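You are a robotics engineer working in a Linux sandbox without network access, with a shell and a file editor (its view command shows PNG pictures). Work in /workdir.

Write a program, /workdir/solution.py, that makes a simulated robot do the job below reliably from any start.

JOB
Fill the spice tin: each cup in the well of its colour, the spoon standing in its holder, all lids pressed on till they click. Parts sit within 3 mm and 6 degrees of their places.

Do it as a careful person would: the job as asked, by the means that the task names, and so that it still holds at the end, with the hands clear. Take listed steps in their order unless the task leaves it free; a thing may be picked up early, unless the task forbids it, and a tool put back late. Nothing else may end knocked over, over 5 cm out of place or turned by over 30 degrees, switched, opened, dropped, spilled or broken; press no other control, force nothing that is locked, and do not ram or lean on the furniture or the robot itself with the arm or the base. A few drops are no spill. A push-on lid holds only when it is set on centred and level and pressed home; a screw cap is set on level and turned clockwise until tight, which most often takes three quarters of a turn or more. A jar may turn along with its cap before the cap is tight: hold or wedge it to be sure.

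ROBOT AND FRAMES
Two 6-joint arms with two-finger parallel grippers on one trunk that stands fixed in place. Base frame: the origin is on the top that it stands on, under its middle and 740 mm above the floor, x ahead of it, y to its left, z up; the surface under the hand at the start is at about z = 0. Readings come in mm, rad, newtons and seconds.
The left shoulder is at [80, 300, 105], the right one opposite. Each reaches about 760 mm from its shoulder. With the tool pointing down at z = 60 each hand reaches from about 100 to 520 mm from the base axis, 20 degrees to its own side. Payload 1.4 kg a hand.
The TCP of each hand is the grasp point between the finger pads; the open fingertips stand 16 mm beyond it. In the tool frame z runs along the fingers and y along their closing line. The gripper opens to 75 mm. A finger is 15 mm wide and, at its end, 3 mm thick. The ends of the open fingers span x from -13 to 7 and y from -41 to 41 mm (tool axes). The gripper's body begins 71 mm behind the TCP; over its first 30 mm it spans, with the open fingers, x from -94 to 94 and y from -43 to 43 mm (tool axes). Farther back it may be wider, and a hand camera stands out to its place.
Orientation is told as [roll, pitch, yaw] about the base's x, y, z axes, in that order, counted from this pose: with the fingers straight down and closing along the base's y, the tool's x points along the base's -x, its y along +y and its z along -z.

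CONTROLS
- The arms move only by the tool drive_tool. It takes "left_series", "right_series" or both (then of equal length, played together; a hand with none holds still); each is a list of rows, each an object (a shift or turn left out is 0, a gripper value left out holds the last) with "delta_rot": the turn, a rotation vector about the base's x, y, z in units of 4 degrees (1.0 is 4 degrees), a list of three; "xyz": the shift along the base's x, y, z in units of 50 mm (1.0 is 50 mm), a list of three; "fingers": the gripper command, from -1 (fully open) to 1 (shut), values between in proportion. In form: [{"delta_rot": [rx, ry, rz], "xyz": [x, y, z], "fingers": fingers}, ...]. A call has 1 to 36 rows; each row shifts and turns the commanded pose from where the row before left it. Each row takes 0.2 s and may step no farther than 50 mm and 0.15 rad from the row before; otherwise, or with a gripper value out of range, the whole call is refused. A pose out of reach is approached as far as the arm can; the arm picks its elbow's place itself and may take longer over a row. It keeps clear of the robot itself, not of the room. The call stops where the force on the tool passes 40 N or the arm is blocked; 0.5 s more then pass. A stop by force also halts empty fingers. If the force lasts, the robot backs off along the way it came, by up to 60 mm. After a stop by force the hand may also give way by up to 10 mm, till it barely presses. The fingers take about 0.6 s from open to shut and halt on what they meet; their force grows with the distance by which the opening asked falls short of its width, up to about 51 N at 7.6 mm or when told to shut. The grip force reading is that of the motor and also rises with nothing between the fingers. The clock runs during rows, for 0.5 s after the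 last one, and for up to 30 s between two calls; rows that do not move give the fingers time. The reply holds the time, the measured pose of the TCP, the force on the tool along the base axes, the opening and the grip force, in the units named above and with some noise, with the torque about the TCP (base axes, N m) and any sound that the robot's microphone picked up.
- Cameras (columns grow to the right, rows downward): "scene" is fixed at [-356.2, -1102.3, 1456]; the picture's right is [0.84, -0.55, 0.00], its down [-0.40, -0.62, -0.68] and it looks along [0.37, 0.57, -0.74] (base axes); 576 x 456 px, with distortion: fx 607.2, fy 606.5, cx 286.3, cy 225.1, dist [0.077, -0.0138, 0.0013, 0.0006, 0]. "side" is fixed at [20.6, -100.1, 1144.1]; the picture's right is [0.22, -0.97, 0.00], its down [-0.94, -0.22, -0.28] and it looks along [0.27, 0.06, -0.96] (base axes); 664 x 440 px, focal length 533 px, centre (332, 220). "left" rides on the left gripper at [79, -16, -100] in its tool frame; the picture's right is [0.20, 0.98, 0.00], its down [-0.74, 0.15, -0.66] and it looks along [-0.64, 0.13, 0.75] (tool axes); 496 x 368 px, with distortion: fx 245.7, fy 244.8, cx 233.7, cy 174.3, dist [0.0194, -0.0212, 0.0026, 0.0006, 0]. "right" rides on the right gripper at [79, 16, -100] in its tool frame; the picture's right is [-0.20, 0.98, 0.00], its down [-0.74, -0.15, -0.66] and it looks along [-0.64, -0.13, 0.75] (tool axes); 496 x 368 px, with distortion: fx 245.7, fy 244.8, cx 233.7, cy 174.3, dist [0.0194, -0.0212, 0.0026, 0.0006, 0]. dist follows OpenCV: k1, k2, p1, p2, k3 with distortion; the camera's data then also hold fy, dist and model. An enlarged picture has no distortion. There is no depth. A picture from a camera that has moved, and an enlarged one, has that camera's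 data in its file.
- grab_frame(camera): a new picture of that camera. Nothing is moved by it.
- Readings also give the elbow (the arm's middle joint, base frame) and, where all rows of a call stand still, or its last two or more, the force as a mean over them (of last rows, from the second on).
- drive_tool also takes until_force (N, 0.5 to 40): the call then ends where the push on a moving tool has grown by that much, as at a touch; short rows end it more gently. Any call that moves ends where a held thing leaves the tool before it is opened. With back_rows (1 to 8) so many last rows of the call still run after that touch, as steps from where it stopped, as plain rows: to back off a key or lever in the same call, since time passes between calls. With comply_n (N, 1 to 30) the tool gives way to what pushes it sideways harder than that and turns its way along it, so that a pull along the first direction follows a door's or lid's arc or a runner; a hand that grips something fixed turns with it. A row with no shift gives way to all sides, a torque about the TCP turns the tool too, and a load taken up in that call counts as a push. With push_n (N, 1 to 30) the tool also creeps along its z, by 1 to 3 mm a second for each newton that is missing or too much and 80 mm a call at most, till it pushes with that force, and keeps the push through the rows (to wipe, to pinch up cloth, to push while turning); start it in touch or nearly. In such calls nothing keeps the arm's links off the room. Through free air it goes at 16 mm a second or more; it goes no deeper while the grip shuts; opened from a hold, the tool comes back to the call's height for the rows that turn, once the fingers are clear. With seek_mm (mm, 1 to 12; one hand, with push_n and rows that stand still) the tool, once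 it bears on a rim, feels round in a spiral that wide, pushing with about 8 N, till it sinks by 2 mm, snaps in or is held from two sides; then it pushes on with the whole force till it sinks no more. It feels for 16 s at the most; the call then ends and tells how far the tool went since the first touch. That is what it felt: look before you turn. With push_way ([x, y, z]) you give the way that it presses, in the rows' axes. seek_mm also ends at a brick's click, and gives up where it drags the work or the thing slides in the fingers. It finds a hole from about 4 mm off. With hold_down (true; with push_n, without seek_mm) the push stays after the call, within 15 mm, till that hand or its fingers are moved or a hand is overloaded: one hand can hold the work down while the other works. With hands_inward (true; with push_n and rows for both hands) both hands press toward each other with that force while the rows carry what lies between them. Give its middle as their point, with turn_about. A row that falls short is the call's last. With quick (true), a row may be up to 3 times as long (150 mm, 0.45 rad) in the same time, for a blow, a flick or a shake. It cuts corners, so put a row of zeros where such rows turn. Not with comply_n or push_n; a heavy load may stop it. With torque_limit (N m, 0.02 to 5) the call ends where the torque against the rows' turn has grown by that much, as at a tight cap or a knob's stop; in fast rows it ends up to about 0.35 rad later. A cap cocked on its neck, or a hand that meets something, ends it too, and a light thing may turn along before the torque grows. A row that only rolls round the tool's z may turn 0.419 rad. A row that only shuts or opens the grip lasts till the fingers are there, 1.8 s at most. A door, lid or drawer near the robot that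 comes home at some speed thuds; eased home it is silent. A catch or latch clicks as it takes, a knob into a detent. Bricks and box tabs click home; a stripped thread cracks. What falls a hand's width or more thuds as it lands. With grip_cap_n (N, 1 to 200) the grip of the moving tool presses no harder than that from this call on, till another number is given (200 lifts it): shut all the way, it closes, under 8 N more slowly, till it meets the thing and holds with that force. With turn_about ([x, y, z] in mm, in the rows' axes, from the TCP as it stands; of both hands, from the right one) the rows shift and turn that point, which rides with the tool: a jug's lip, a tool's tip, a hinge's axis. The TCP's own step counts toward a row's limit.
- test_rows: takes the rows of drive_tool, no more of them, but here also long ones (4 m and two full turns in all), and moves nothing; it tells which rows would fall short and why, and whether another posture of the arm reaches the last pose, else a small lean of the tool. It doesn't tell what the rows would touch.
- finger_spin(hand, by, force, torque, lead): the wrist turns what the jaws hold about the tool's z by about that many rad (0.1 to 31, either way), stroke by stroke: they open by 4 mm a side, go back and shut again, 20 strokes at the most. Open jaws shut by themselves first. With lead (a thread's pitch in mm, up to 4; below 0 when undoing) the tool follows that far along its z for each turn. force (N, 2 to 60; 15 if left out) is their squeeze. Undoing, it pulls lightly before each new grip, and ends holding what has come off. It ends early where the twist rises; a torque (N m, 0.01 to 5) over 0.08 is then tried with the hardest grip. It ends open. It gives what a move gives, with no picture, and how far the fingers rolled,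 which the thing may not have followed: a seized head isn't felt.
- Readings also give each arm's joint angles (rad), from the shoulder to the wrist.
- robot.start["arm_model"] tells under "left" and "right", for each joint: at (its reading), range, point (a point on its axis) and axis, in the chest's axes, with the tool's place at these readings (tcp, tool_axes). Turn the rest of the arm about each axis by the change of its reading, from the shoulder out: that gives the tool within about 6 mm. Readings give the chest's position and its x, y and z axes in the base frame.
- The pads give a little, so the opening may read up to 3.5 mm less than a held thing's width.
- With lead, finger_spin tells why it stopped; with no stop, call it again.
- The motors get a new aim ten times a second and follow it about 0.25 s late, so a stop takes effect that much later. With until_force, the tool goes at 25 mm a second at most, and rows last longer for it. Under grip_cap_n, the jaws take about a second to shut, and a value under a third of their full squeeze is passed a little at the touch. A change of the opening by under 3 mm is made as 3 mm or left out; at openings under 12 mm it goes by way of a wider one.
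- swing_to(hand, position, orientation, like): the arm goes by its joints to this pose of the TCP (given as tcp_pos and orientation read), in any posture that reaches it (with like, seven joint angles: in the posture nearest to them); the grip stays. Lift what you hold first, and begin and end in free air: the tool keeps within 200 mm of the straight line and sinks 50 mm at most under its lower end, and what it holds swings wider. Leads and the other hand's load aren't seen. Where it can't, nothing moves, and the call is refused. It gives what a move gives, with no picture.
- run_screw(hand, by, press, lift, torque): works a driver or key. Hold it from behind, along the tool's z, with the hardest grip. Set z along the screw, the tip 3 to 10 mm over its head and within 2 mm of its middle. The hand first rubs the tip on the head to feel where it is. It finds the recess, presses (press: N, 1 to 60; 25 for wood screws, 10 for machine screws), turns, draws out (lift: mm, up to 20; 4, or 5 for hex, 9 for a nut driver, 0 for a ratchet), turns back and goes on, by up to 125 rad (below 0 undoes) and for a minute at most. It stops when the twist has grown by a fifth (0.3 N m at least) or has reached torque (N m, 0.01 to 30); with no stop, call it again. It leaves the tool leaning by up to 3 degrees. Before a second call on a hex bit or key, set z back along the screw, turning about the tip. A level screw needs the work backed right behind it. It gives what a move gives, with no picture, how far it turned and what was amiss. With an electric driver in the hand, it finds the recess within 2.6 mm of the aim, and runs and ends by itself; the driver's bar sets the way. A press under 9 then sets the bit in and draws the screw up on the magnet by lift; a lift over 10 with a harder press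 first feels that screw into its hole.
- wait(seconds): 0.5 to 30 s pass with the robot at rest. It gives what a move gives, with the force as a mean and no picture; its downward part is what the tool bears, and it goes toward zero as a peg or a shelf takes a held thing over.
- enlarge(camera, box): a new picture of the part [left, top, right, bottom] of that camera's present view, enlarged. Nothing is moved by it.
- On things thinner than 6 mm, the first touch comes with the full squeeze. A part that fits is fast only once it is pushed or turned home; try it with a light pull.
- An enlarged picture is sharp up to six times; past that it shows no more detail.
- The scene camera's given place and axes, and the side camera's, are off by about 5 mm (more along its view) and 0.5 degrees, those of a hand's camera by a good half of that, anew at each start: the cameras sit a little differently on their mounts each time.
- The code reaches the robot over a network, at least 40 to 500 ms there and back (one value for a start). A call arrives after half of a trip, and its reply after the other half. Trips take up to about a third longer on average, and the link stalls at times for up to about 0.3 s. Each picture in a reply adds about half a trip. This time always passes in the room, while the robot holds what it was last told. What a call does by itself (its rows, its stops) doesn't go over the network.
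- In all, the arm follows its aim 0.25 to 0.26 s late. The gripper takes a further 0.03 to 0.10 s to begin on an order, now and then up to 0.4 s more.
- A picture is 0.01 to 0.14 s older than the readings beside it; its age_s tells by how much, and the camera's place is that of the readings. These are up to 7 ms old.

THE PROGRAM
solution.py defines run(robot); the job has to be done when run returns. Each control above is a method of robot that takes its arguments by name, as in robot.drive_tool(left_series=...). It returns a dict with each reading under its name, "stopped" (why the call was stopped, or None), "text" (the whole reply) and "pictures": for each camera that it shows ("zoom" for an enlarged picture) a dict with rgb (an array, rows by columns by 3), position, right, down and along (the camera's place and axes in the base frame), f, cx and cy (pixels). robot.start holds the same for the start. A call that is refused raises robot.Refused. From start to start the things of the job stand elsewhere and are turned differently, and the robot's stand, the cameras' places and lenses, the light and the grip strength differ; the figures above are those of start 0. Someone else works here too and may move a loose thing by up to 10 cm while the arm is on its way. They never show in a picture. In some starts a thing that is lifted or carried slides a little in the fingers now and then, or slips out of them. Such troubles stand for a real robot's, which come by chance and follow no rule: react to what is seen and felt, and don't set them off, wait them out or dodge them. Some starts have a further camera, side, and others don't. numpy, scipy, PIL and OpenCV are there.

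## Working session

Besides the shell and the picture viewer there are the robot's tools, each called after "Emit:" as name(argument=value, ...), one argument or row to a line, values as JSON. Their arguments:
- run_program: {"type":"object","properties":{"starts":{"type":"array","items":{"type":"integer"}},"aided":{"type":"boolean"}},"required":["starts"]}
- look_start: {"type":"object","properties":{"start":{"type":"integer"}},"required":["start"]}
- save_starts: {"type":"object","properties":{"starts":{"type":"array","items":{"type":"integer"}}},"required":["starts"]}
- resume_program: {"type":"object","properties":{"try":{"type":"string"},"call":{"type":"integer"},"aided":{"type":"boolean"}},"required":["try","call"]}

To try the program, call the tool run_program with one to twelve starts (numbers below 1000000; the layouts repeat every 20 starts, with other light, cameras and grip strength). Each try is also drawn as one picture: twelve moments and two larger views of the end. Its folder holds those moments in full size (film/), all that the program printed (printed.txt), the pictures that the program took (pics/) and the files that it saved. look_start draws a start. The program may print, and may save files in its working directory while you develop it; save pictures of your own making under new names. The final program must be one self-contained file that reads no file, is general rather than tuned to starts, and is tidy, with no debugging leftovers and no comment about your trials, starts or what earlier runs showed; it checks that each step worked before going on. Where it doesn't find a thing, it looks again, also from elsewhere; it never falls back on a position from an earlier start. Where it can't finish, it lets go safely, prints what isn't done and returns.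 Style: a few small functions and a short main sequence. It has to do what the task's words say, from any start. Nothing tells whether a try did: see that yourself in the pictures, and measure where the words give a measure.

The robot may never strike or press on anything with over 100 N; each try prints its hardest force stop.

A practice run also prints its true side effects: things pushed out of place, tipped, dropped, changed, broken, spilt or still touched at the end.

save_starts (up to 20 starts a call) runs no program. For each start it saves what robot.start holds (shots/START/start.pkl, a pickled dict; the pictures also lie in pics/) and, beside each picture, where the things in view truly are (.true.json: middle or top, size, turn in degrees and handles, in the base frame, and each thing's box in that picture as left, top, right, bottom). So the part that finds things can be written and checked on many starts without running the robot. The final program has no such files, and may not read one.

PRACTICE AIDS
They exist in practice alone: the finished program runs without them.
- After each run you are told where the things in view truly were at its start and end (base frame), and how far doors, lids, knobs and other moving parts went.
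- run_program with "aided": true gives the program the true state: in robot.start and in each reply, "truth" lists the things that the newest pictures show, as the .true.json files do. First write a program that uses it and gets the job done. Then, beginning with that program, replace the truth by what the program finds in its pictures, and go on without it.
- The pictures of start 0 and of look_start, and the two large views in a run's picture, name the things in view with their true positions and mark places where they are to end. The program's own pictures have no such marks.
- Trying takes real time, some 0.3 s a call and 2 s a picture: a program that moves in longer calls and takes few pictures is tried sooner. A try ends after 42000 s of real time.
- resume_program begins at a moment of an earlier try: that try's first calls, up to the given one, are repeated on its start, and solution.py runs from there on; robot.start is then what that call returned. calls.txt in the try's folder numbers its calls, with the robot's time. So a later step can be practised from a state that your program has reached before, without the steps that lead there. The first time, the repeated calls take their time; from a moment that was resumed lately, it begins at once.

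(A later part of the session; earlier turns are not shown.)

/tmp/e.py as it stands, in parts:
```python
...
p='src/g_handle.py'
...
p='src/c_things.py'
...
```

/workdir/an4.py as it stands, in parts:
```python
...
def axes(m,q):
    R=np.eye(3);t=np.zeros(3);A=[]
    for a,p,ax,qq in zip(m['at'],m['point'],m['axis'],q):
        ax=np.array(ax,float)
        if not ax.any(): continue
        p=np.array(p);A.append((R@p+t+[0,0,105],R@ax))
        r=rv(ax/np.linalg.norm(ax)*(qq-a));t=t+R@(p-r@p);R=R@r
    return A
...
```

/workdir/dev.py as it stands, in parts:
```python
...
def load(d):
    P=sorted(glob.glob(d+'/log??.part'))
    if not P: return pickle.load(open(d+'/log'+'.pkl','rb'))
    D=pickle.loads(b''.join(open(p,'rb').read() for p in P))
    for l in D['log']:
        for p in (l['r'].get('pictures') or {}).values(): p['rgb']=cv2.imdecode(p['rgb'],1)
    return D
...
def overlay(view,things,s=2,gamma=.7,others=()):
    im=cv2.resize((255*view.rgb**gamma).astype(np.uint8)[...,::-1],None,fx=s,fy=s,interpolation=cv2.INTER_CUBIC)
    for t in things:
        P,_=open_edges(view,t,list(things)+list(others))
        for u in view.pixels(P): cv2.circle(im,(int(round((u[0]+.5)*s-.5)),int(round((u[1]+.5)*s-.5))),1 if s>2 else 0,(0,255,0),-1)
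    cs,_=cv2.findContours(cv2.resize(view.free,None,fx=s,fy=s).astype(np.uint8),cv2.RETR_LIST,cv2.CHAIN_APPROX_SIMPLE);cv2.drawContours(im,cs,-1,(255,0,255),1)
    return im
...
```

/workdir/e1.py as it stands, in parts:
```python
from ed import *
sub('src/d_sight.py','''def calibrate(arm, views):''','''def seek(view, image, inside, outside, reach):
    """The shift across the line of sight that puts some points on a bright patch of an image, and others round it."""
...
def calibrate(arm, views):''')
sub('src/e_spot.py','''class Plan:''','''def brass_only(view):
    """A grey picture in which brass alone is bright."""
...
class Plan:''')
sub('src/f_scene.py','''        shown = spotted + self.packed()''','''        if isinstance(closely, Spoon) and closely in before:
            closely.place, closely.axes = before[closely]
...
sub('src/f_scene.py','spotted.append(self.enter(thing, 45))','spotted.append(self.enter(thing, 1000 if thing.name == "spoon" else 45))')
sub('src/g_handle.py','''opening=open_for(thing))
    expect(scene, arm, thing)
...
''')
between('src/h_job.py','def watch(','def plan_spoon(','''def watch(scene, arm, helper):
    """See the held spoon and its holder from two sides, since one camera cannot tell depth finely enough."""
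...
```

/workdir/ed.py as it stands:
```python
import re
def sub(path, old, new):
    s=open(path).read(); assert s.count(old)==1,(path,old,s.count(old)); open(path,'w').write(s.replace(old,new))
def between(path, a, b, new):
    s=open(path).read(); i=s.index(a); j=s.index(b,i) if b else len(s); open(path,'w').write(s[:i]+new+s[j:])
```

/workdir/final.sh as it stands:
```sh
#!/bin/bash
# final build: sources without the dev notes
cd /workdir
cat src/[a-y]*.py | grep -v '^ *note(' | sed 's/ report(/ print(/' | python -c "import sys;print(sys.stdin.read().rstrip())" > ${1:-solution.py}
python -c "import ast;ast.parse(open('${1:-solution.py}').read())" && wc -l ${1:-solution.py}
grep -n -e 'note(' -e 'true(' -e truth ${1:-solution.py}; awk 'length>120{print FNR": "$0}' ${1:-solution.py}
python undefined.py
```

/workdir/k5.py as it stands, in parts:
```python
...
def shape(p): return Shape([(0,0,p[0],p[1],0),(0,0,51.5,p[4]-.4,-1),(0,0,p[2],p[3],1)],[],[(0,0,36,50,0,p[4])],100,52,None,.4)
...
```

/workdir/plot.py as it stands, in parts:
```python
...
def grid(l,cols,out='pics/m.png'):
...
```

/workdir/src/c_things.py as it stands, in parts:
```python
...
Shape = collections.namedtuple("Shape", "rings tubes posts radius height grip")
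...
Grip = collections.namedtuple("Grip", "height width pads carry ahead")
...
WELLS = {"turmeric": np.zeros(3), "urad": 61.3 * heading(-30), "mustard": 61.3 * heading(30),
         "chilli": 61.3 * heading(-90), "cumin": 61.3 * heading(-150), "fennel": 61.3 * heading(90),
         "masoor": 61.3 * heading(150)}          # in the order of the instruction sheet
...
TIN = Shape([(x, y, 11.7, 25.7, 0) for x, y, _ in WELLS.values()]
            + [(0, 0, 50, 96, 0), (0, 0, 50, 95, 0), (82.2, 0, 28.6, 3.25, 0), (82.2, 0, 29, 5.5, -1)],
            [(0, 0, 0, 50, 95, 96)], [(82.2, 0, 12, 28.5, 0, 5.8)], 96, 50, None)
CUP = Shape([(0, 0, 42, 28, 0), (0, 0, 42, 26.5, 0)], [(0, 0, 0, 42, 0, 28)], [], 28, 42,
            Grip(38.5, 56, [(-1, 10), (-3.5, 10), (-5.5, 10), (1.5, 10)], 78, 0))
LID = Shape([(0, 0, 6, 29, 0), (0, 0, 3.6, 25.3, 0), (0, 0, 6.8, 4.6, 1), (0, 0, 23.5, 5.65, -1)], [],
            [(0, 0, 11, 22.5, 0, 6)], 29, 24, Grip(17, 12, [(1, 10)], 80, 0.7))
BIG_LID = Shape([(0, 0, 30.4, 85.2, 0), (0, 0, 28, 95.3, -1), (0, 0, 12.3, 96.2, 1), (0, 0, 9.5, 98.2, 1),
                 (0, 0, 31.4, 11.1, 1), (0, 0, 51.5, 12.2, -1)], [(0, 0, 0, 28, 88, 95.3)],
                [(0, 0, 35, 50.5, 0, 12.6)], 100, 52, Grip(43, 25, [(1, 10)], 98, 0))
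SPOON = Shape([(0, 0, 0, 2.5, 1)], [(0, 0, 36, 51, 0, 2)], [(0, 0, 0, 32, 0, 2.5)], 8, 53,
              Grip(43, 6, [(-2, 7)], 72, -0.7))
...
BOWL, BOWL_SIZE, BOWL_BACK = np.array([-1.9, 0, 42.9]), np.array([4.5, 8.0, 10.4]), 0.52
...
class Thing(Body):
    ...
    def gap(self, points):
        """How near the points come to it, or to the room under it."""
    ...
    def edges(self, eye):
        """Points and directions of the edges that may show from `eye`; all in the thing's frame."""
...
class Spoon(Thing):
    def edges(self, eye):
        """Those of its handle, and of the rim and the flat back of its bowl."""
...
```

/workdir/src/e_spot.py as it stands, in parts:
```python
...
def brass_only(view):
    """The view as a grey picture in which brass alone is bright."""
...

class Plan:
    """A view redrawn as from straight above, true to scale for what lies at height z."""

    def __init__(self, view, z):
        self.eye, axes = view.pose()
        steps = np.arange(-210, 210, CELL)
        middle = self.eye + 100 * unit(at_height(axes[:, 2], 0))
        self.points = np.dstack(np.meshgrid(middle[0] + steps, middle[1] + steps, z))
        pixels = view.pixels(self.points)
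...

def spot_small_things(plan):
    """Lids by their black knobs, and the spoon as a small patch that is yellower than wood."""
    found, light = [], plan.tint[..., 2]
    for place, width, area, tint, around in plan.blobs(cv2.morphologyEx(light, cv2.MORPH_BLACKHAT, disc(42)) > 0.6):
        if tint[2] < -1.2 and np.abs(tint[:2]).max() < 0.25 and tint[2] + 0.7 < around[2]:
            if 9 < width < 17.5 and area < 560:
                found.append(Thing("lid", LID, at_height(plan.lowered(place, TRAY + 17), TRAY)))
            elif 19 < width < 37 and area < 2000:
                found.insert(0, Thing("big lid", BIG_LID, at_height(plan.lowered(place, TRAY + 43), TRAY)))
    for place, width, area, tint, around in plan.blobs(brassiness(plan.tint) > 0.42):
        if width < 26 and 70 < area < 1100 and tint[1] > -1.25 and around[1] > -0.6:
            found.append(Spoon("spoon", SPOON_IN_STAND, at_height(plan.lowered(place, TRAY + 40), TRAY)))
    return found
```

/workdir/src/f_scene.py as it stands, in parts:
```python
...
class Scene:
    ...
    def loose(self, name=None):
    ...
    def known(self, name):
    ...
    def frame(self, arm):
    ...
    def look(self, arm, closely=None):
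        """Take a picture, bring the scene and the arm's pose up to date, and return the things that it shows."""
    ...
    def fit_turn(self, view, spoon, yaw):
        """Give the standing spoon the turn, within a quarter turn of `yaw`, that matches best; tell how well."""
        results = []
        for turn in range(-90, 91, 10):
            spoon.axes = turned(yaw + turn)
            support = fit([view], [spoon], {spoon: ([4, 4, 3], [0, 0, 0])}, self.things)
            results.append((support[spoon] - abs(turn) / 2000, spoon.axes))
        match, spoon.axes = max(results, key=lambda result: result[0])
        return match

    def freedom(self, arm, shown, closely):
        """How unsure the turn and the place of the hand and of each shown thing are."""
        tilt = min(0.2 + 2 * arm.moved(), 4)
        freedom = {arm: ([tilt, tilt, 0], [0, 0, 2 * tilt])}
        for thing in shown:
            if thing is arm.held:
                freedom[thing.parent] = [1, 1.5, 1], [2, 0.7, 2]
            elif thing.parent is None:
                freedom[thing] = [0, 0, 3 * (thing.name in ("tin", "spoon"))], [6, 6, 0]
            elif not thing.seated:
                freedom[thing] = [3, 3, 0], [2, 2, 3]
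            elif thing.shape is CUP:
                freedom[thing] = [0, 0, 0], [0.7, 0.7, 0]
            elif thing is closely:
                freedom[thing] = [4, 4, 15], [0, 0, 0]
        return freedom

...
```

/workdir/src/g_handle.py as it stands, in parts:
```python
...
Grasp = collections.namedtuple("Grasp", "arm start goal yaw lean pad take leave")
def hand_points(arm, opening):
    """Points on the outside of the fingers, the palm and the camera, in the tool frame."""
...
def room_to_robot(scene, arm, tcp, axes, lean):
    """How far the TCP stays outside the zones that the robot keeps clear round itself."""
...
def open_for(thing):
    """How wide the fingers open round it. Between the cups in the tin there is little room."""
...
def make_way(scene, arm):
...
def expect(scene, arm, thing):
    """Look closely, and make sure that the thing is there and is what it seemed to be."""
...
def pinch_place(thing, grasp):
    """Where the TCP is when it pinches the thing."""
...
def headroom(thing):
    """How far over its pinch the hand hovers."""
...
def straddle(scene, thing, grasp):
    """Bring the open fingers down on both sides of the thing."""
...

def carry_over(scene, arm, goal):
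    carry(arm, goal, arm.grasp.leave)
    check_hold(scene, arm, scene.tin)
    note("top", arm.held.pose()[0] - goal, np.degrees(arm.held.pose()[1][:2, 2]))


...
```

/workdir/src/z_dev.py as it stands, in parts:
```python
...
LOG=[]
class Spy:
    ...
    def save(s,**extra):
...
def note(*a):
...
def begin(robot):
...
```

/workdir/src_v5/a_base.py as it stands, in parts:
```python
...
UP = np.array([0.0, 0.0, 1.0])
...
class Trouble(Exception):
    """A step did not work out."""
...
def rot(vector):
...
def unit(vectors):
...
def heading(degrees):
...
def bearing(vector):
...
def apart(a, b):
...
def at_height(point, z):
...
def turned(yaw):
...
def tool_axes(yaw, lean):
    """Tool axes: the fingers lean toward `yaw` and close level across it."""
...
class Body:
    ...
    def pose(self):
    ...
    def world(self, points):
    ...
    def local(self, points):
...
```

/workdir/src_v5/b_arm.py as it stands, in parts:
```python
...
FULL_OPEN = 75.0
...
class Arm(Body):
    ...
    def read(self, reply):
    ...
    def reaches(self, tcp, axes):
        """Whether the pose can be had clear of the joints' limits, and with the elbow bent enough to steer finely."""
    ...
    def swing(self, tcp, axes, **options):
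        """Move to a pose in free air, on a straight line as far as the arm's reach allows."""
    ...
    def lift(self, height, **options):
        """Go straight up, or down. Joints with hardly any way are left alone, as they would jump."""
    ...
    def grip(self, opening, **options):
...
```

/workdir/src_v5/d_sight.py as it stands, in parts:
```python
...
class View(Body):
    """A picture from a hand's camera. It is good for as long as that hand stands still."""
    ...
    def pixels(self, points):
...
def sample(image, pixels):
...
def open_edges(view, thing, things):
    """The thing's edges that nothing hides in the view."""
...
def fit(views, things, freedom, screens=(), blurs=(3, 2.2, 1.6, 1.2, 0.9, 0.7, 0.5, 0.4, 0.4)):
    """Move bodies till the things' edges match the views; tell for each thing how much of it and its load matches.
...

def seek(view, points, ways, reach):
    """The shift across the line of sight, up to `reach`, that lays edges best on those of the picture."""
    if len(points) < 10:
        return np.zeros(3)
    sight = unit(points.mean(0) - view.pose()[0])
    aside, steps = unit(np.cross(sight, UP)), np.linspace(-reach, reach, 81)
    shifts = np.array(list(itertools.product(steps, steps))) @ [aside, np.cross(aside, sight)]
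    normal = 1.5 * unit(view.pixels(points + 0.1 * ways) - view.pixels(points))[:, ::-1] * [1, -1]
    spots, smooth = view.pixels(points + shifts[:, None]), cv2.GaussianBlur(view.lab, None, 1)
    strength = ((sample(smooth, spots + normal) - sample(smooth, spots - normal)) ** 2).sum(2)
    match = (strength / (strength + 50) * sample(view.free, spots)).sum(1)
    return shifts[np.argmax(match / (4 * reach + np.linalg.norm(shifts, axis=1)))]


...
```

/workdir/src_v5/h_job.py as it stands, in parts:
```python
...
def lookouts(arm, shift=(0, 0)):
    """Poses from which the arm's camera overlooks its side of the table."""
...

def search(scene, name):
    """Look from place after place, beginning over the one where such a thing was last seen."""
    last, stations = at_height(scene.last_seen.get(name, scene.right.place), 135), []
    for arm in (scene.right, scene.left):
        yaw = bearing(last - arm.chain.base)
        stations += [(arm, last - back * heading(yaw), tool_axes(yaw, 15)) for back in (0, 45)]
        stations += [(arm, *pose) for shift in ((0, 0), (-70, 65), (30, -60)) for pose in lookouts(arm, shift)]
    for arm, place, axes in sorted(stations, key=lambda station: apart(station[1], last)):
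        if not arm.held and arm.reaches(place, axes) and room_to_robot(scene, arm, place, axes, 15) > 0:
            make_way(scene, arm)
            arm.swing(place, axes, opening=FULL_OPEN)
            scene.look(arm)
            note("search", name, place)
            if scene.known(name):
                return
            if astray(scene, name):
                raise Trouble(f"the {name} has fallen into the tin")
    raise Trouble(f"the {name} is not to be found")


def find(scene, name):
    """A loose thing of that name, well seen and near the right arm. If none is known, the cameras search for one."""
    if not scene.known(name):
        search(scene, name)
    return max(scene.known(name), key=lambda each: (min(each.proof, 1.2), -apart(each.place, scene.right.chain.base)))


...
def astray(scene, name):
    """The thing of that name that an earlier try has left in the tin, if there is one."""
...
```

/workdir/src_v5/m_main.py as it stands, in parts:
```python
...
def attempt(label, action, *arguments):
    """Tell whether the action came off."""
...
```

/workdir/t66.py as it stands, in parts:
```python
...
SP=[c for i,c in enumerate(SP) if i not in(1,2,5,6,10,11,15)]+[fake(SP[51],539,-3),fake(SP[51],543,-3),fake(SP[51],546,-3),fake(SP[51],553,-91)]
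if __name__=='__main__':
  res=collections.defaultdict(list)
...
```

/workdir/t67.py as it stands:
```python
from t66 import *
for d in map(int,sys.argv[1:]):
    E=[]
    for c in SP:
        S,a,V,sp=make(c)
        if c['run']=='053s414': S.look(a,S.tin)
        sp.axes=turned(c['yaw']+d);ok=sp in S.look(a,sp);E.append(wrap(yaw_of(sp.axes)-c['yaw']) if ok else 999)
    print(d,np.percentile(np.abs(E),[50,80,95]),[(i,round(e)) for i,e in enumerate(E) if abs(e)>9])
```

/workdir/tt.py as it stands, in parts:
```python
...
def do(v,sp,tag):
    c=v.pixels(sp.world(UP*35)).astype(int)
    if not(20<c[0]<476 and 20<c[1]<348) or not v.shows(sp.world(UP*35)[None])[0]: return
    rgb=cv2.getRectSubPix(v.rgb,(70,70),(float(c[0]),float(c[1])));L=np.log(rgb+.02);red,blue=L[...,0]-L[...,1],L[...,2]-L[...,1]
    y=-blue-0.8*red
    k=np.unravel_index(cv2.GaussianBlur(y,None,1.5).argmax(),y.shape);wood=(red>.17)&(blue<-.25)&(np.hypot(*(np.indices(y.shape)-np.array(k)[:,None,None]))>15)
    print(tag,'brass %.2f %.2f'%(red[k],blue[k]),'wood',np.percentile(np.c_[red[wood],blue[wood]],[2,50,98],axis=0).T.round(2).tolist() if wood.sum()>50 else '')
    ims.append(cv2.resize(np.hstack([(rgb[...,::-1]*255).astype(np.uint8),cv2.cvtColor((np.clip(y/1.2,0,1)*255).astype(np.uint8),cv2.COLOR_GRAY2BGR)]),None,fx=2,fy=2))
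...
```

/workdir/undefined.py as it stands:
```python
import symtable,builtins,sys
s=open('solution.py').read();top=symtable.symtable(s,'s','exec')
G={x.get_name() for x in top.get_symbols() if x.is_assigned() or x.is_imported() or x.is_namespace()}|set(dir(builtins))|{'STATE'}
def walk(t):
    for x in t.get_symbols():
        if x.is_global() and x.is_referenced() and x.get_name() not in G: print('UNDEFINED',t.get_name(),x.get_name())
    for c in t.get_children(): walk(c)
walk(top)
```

```bash
cd /workdir && python - <<'E'
from ed import sub
sub('src/f_scene.py','''        results = []
        for turn in range(-90, 91, 10):
            spoon.axes = turned(yaw + turn)
            support = fit([view], [spoon], {spoon: ([4, 4, 3], [0, 0, 0])}, self.things)
            results.append((support[spoon] - abs(turn) / 2000, spoon.axes))
        match, spoon.axes = max(results, key=lambda result: result[0])
        return match
''','''        brass, results = brass_only(view), []
        for turn in range(-90, 91, 10):
            spoon.axes = turned(yaw + turn)
            match = fit([view], [spoon], {spoon: ([4, 4, 3], [0, 0, 0])}, self.things)[spoon]
            results.append((match + brass_in_bowl(brass, spoon) / 200 - abs(turn) / 2000, match, spoon.axes))
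        _, match, spoon.axes = max(results, key=lambda result: result[0])
        return match
''')
sub('src/e_spot.py','''class Plan:''','''def brass_in_bowl(brass, spoon):
    """Square mm of brass within the outline of the spoon's bowl, less those of all else."""
    eye = spoon.local(brass.pose()[0])
    points = spoon.edges(eye)[0]
    outline = brass.pixels(spoon.world(points[points[:, 2] > BOWL[2] - BOWL_SIZE[2]]))
    inside = cv2.fillConvexPoly(np.zeros(brass.size[::-1]), cv2.convexHull(outline.astype(np.int32)), 1)
    return (inside * np.sign(brass.lab[..., 0] - 60)).sum() * (np.linalg.norm(eye - BOWL) / brass.focal[0]) ** 2


class Plan:''')
E
python t67.py 13
cat t51.py; python - <<'E'
import pickle,numpy as np
L=pickle.load(open('lying.pkl','rb'));print(len(L),L[0].keys());print(L[0]['t'],L[0]['c'])
E
```

```text
13 [2.78 4.82 8.83] [(18, -11), (22, 11), (52, -12), (53, -18), (69, -16), (70, -18), (94, 24), (159, -9)]
# collect views of lying cups from the drop practice
from show import *
out=[]
for run in ['036_start60','036_start61','036_start64','036_start73']:
    L=load('runs/'+run)['log'];TT={i+1:l['r'].get('truth') for i,l in enumerate(L) if l['name']=='grab_frame'};del L;got={}
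    for n,make in looks(run):
        T=TT.get(n) or [];ly=[t for t in T if t['name'].endswith(' cup') and 75<t.get('tilt',0)<100 and t['centre'][2]<33]
        if not ly: continue
        try: S,a,V=make()
        except KeyError: continue
        if a.held: continue
        for t in ly:
            c=np.array(t['centre'])+a.shift*[1,1,0];v=V[0];key=(t['name'],a.side)
            pts=c+np.array(list(itertools.product((-22,22),repeat=3)))
            if v.shows(pts).all() and unit(v.pose()[0]-c)[2]>0.6 and apart(c,S.tin.place)>110 and all(apart(a.place,p)>40 for p in got.get(key,[])) and len(got.get(key,[]))<3:
                got.setdefault(key,[]).append(a.place);S.look(a);v=copy.copy(v);v.attach(None);v.rgb=(v.rgb*255).astype(np.uint8)
                th=[copy.copy(x) for x in S.things]
                for x in th: x.attach(None)
                out.append(dict(run=run,n=n,view=v.__dict__,things=[(x.name,x.place,x.axes) for x in th],t=t,c=c,all=[np.array(u['centre'])+a.shift*[1,1,0] for u in T if u['name'].endswith(' cup') and u.get('tilt',0)>30]));break
    print(run,len(out),flush=True)
pickle.dump(out,open('lying.pkl','wb'));print(out[0]['t'])
ims=[]
for d in out[::2]:
    v=View.__new__(View);v.__dict__=d['view'];u=v.pixels(d['c']);im=cv2.resize(cv2.getRectSubPix(v.rgb[...,::-1].copy(),(130,130),tuple(u)),None,fx=1.7,fy=1.7,interpolation=cv2.INTER_CUBIC);ims.append(im)
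grid(ims[:24],8,'pics/m.jpg')
36 dict_keys(['run', 'n', 'view', 'things', 't', 'c', 'all'])
{'name': 'turmeric cup', 'centre': [227.0, -112.0, 28.0], 'size': [56.0, 56.0, 42.0], 'yaw': 157.0, 'tilt': 79, 'foot_top_z': [-13.0, 69.0]} [ 226.28271158 -107.95514086   28.        ]
```

```bash
cd /workdir && ./final.sh final_v6.py && python - <<'E'
from dev import *
out=pickle.load(open('lying.pkl','rb'));ims=[]
for d in out[::2]:
    v=View.__new__(View);v.__dict__=d['view'];u=v.pixels(d['c']);ims.append(cv2.resize(cv2.getRectSubPix(v.rgb[...,::-1].copy(),(130,130),tuple(u)),None,fx=1.5,fy=1.5,interpolation=cv2.INTER_CUBIC))
grid(ims,6,'pics/m.jpg');print(collections.Counter((d['run'][-2:],d['t']['name'][:4],d['t']['tilt'],*d['t']['centre']) for d in out))
E
```

```text
1585 final_v6.py
Counter({('64', 'chil', 90, 336.0, 38.0, 32.0): 6, ('61', 'turm', 79, 280.0, -50.0, 32.0): 5, ('60', 'turm', 79, 270.0, -127.0, 28.0): 3, ('61', 'urad', 90, 248.0, 16.0, 31.0): 3, ('61', 'cumi', 79, 251.0, -97.0, 28.0): 3, ('73', 'cumi', 90, 181.0, -199.0, 28.0): 3, ('60', 'urad', 90, 117.0, -74.0, 28.0): 2, ('60', 'fenn', 90, 290.0, -89.0, 28.0): 2, ('60', 'fenn', 79, 291.0, -97.0, 28.0): 2, ('61', 'urad', 79, 240.0, 23.0, 32.0): 2, ('60', 'turm', 79, 227.0, -112.0, 28.0): 1, ('60', 'turm', 90, 274.0, -136.0, 27.0): 1, ('60', 'maso', 79, 180.0, -91.0, 28.0): 1, ('61', 'cumi', 90, 254.0, -116.0, 28.0): 1, ('64', 'cumi', 90, 181.0, -302.0, 28.0): 1})
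```

View /workdir/pics/m.jpg

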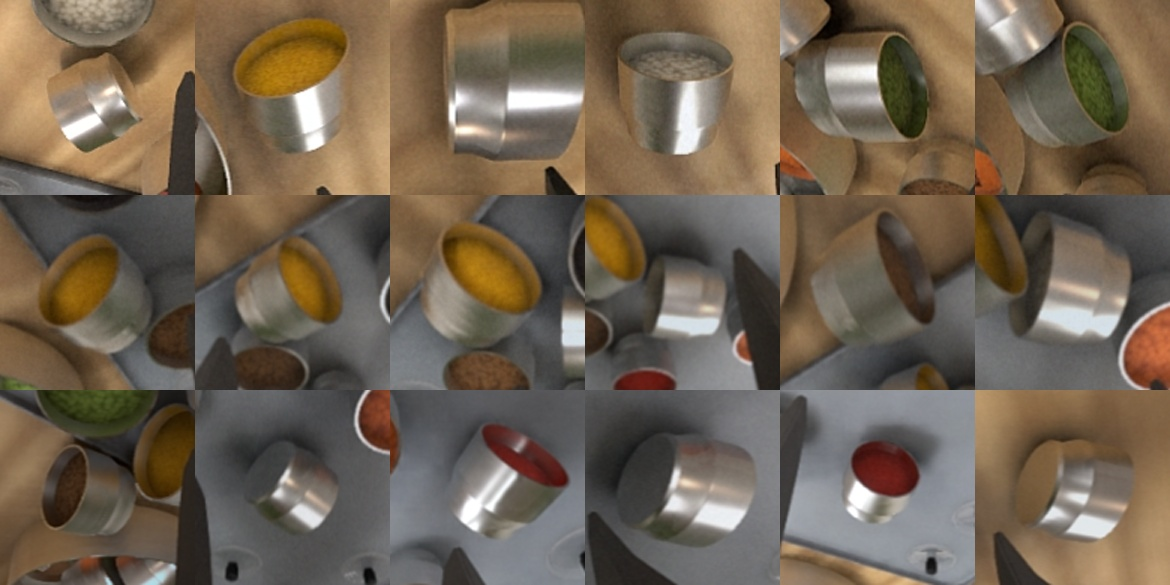

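```bash
cd /workdir && cp -r src src_v6 && python - <<'E'
from ed import sub
sub('src/d_sight.py','''def seek(view, points, ways, reach):''','''def edge_matches(view, points, ways, shifts, blur=1):
    """For each shift, how many of these edge points it lays on edges of the picture."""
    normal = 1.5 * blur * unit(view.pixels(points + 0.1 * ways) - view.pixels(points))[:, ::-1] * [1, -1]
    spots, smooth = view.pixels(points + shifts[:, None]), cv2.GaussianBlur(view.lab, None, blur)
    strength = ((sample(smooth, spots + normal) - sample(smooth, spots - normal)) ** 2).sum(2)
    return (strength / (strength + 50) * sample(view.free, spots)).sum(1)


def seek(view, points, ways, reach):''')
s=open('src/d_sight.py').read();a=s.index('    normal = 1.5 * unit(');b=s.index('    return shifts[np.argmax')
s=s[:a]+s[b:].replace('np.argmax(match /','np.argmax(edge_matches(view, points, ways, shifts) /',1);open('src/d_sight.py','w').write(s)
sub('src/c_things.py','''LID = Shape([(0, 0, 6, 29''','''FALLEN_CUP = Shape([(0, 0, -5, 28, 0), (0, 0, 19, 28, 1), (0, 0, 37, 24, 0)], [],       # counted from near its mouth
                   [(0, 0, -5, 19, 0, 28), (0, 0, 25, 37, 0, 24)], 30, 37, Grip(0, 56, [(1, 10)], 90, 0))
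LID = Shape([(0, 0, 6, 29''')
E
cat > t74.py <<'E'
from dev import *
from multiprocessing import Pool
D=pickle.load(open('lying.pkl','rb'))
def prep(d):
    v=View.__new__(View);v.__dict__=dict(d['view']);v.rgb=v.rgb/np.float32(255)
    th=[Thing(n,{'tin':TIN,'lid':LID,'big lid':BIG_LID,'spoon':SPOON}.get(n,CUP),p,a) for n,p,a in d['things']]
    return v,[t for t in th if t.name=='tin' or all(apart(t.place,c)>35 for c in d['all'])]
if __name__=='__main__':
    out=[]
    for d in D[::2]:
        v,th=prep(d);R=[]
        for yaw in range(0,360,15):
            ax=turned(yaw)@rot([0,1.66,0]);c=Thing('f',FALLEN_CUP,d['c']-16*ax[:,2],ax);c.place=c.place+seek(v,*open_edges(v,c,[c]),20)
            R.append((fit([v],[c],{c:([4,4,8],[6,6,10])},[c])[c],yaw,c))
        s,y,c=max(R);u=v.pixels(d['c'])*3;im=cv2.resize(cv2.getRectSubPix(overlay(v,[c],3),(390,390),tuple(u)),(230,230),interpolation=cv2.INTER_AREA)
        cv2.putText(im,'%.2f %.2f'%(s,max(r[0] for r in R if r[2].axes[:,2]@c.axes[:,2]<.9)),(3,14),0,.5,(0,0,255),1);out.append(im)
    grid(out,6,'pics/m.jpg')
E
python t74.py && echo ok
```

```text
ok
```

View /workdir/pics/m.jpg

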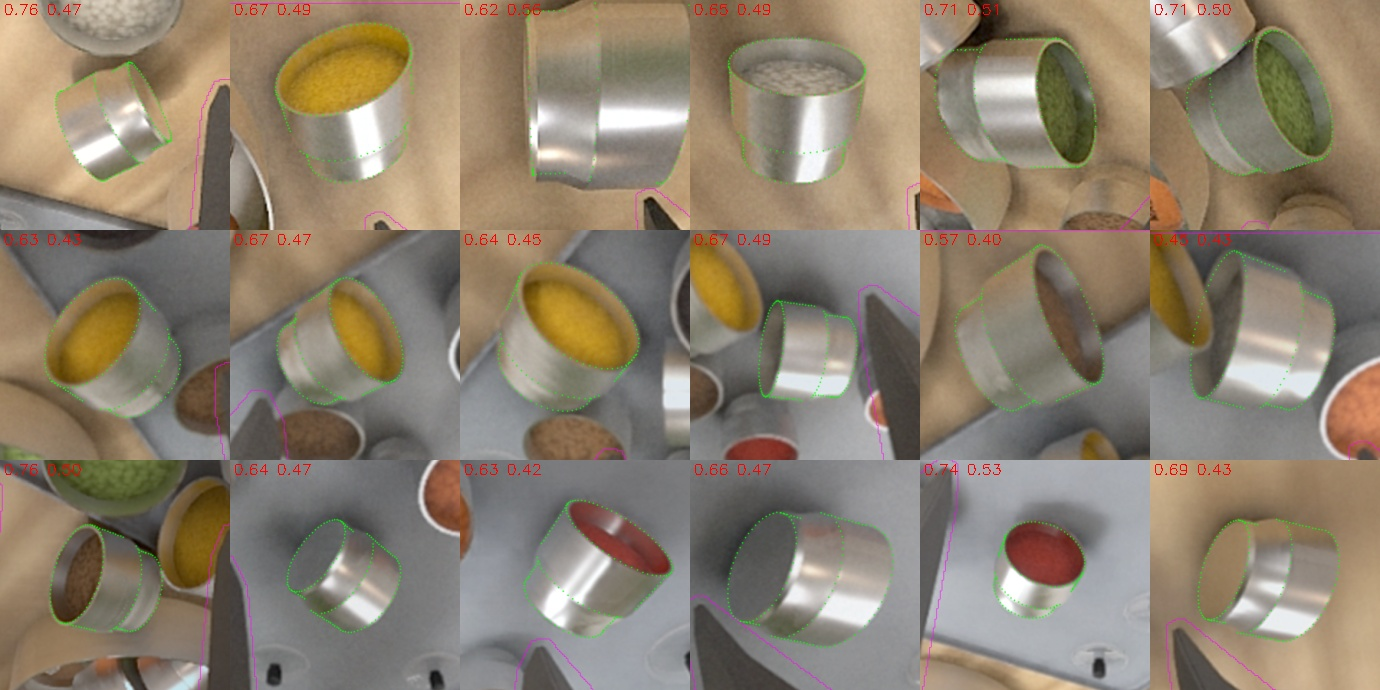

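```bash
cd /workdir && python - <<'E'
from ed import sub
sub('src/e_spot.py','''def spot_small_things(plan):''','''def spot_fallen_cup(view, things):
    """A cup that lies on its side, away from all known things, by its outline; None if there is none."""
    eye, steps, guesses = view.pose()[0], range(-30, 31, 3), []
    shifts = np.array(list(itertools.product(steps, steps, [0])))
    middles = [at_height(eye, 30) + [x, y, 0] for x, y in itertools.product(range(-180, 181, 60), repeat=2)]
    for middle, yaw in itertools.product(middles, range(0, 360, 15)):
        cup = Thing("fallen cup", FALLEN_CUP, middle, tool_axes(yaw, 85))
        points, ways = open_edges(view, cup, [cup])
        clear = [shift for shift in shifts if len(points) > 60 and all(
            apart(middle + shift + 16 * cup.axes[:, 2], each.place) > each.shape.radius + 18 for each in things)]
        if clear:
            matches = edge_matches(view, points, ways, np.array(clear), 1.6) / max(len(points), 120)
            cup.place = middle + clear[matches.argmax()]
            guesses.append((matches.max(), cup))
    best = [cup for _, cup in sorted(guesses, key=lambda guess: -guess[0])[:40]]
    support = {cup: fit([view], [cup], {cup: ([4, 4, 8], [6, 6, 6])}, [cup])[cup] for cup in best}
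    cup = max(support, key=support.get, default=None)
    return cup, support.get(cup, 0)


def spot_small_things(plan):''')
E
cat > t75.py <<'E'
from t74 import *
def one(i):
    d=D[i];v,th=prep(d);t=time.time();c,s=spot_fallen_cup(v,th);t=time.time()-t
    e=min(apart(c.world(UP*16),x) for x in d['all']) if c else 999
    _,f=spot_fallen_cup(v,th+[Thing('x',CUP,x) for x in d['all']])
    return '%d:%.2f%s/%.2f'%(i,s,'' if e<22 else 'X',f),t
with Pool(2) as p: R=p.map(one,range(len(D)));print(*[r[0] for r in R],np.mean([r[1] for r in R]))
E
python t75.py
```

```text
0:0.76/0.51 1:0.69/0.60 2:0.67/0.48 3:0.51/0.45 4:0.52X/0.63 5:0.65X/0.50 6:0.65/0.49 7:0.54X/0.54 8:0.72/0.45 9:0.76/0.56 10:0.71/0.52 11:0.77/0.50 12:0.61/0.42 13:0.68/0.48 14:0.67/0.46 15:0.73/0.49 16:0.63/0.50 17:0.48/0.48 18:0.66/0.45 19:0.64/0.48 20:0.62/0.42 21:0.66/0.46 22:0.43/0.45 23:0.55/0.45 24:0.76/0.42 25:0.78/0.52 26:0.64/0.47 27:0.50/0.49 28:0.63/0.51 29:0.46/0.44 30:0.66/0.45 31:0.65/0.44 32:0.67X/0.67 33:0.66/0.42 34:0.69/0.66 35:0.42/0.45 9.971754160192278
```

```bash
cd /workdir && python - <<'E'
from ed import sub
s=open('src/e_spot.py').read();a=s.index('def spot_fallen_cup');b=s.index('def spot_small_things')
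s=s[:a]+'''def spot_fallen_cup(view, things):
    """A cup that lies on its side, clear of the known things, by its outline; None if there is none."""
    shifts, guesses = np.array(list(itertools.product(range(-30, 31, 3), range(-30, 31, 3), [0]))), {}
    for x, y, yaw in itertools.product(range(-180, 181, 60), range(-180, 181, 60), range(0, 360, 15)):
        cup = Thing("fallen cup", FALLEN_CUP, at_height(view.pose()[0] + [x, y, 0], 30), tool_axes(yaw, 85))
        points, ways = open_edges(view, cup, [cup])
        middles = cup.world(16 * UP) + shifts
        clear = np.all([np.hypot(*(middles - each.place).T[:2]) > each.shape.radius + 18 for each in things], axis=0)
        if len(points) > 60:
            matches = clear * edge_matches(view, points, ways, shifts, 1.6) / max(len(points), 120)
            cup.place, guesses[cup] = cup.place + shifts[matches.argmax()], matches.max()
    support = {None: 0.58}
    for cup in sorted(guesses, key=guesses.get)[-40:]:
        support.update(fit([view], [cup], {cup: ([4, 4, 8], [6, 6, 6])}, [cup]))
    return max(support, key=support.get)


'''+s[b:];open('src/e_spot.py','w').write(s)
sub('src/f_scene.py','''            elif thing.parent is None:
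''','''            elif thing.shape is FALLEN_CUP:
                freedom[thing] = [3, 3, 6], [6, 6, 0]
            elif thing.parent is None:
''')
s=open('src/h_job.py').read();a=s.index('def search(');b=s.index('def find(')
s=s[:a]+'''def look_around(scene, name):
    """Look from place after place, beginning where such a thing was last seen; yield the arm that has looked."""
    last, stations = at_height(scene.last_seen.get(name, scene.right.place), 135), []
    for arm in (scene.right, scene.left):
        yaw = bearing(last - arm.chain.base)
        stations += [(arm, last - back * heading(yaw), tool_axes(yaw, 15)) for back in (0, 45)]
        stations += [(arm, *pose) for shift in ((0, 0), (-70, 65), (30, -60)) for pose in lookouts(arm, shift)]
    for arm, place, axes in sorted(stations, key=lambda station: apart(station[1], last)):
        if not arm.held and arm.reaches(place, axes) and room_to_robot(scene, arm, place, axes, 15) > 0:
            make_way(scene, arm)
            arm.swing(place, axes, opening=FULL_OPEN)
            scene.look(arm)
            note("search", name, place)
            yield arm


def search(scene, name):
    """Look around till such a thing is known. A cup that is not seen standing anywhere may have fallen over."""
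    for fallen in (False, True) if name in WELLS else (False,):
        for arm in look_around(scene, name):
            cup = fallen and not scene.known(name) and spot_fallen_cup(scene.frame(arm), scene.loose())
            if cup:
                attempt("a fallen cup", stand_up, scene, cup)
            if scene.known(name):
                return
            if astray(scene, name):
                raise Trouble(f"the {name} has fallen into the tin")
    raise Trouble(f"the {name} is not to be found")


'''+s[b:];open('src/h_job.py','w').write(s)
s=open('src/g_handle.py').read()
s=s.replace('''def carry_over(''','''def plan_stand_up(scene, cup):
    """The roomiest way to pinch a fallen cup across its mouth."""
    pad, plans = np.array([1, 0, 10]), []
    for arm, turn, lean in itertools.product((scene.right, scene.left), (0, 180), (10, 20, 30)):
        axes = tool_axes(bearing(cup.axes[:, 2]) + turn, lean)
        tcp = cup.place - axes @ pad
        hand = tcp + hand_points(arm, open_for(cup)) @ axes.T
        room = min([each.gap(hand) for each in scene.things if each is not cup]
                   + [room_to_robot(scene, arm, tcp, axes, lean), 12])
        if room > 0 and all(arm.reaches(tcp + UP * rise, axes) for rise in (0, headroom(cup))):
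            plans.append((room, Grasp(arm, cup.place, cup.place, None, lean, pad, axes, axes)))
    if not plans:
        raise Trouble("there is no way to get hold of it")
    return max(plans, key=lambda plan: plan[0])[1]


def stand_up(scene, cup):
    """Lift a fallen cup by a light pinch at its mouth, so that it swings upright, and set it down again."""
    cup.place = at_height(cup.place, 30)
    scene.things.append(cup)
    try:
        for _ in range(2):
            grasp = plan_stand_up(scene, cup)
            arm = grasp.arm
            make_way(scene, arm)
            arm.swing(pinch_place(cup, grasp) + UP * headroom(cup), grasp.take, opening=open_for(cup))
            expect(scene, arm, cup)
            note("fallen", arm.side, cup.place, cup.axes[:, 2], cup.proof)
        straddle(scene, cup, grasp)
        swing_up(arm, cup)
    finally:
        scene.things = [thing for thing in scene.things if thing is not cup]
    arm.lift(80)
    scene.look(arm)


def swing_up(arm, cup):
    arm.grip(0, grip_cap_n=1)


def carry_over(''',1);open('src/g_handle.py','w').write(s)
E
python - <<'E'
import pickle
for d in pickle.load(open('lying.pkl','rb')):
    print(d['run'][-2:],d['n'],d['t']['name'][:4],end='; ')
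E
cat > x12.py <<'E'
def tc(arm):
    T=[t for t in arm.robot.grab_frame(camera=arm.side)['truth'] if t['name']==NAME+' cup']
    return T and (T[0]['centre'],T[0]['tilt'])
def swing_up(arm,cup):
    note('TROUBLE','start',arm.place,cup.axes[:,2],tc(arm))
    arm.grip(0,grip_cap_n=1);arm.grip(0);note('TROUBLE','gripped',arm.width,LOG[-1]['r'][arm.side+'_gripper_force'],tc(arm))
    for h in(10,10,10):
        arm.lift(h);note('TROUBLE','lift',arm.place,arm.width,tc(arm))
    arm.robot.wait(seconds=5);note('TROUBLE','wait',tc(arm))
    arm.lift(-21);note('TROUBLE','down',arm.place,tc(arm))
    arm.grip(75);note('TROUBLE','open',tc(arm))
def run(robot):
    robot,S=begin(robot)
    try:
        for arm in look_around(S,NAME):
            cup=spot_fallen_cup(S.frame(arm),S.loose())
            if cup: attempt('a fallen cup',stand_up,S,cup);break
        note('END',S.known(NAME))
    finally: robot.save()
E
```

```text
60 239 turm; 60 261 turm; 60 271 turm; 60 278 turm; 60 543 urad; 60 553 turm; 60 559 urad; 60 672 fenn; 60 807 fenn; 60 834 maso; 60 837 fenn; 60 844 fenn; 61 179 turm; 61 183 turm; 61 186 turm; 61 193 turm; 61 395 turm; 61 429 urad; 61 433 urad; 61 448 urad; 61 648 cumi; 61 655 cumi; 61 662 urad; 61 676 urad; 61 742 cumi; 61 803 cumi; 64 357 chil; 64 365 chil; 64 372 chil; 64 378 chil; 64 415 chil; 64 447 cumi; 64 500 chil; 73 478 cumi; 73 490 cumi; 73 500 cumi; 
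```

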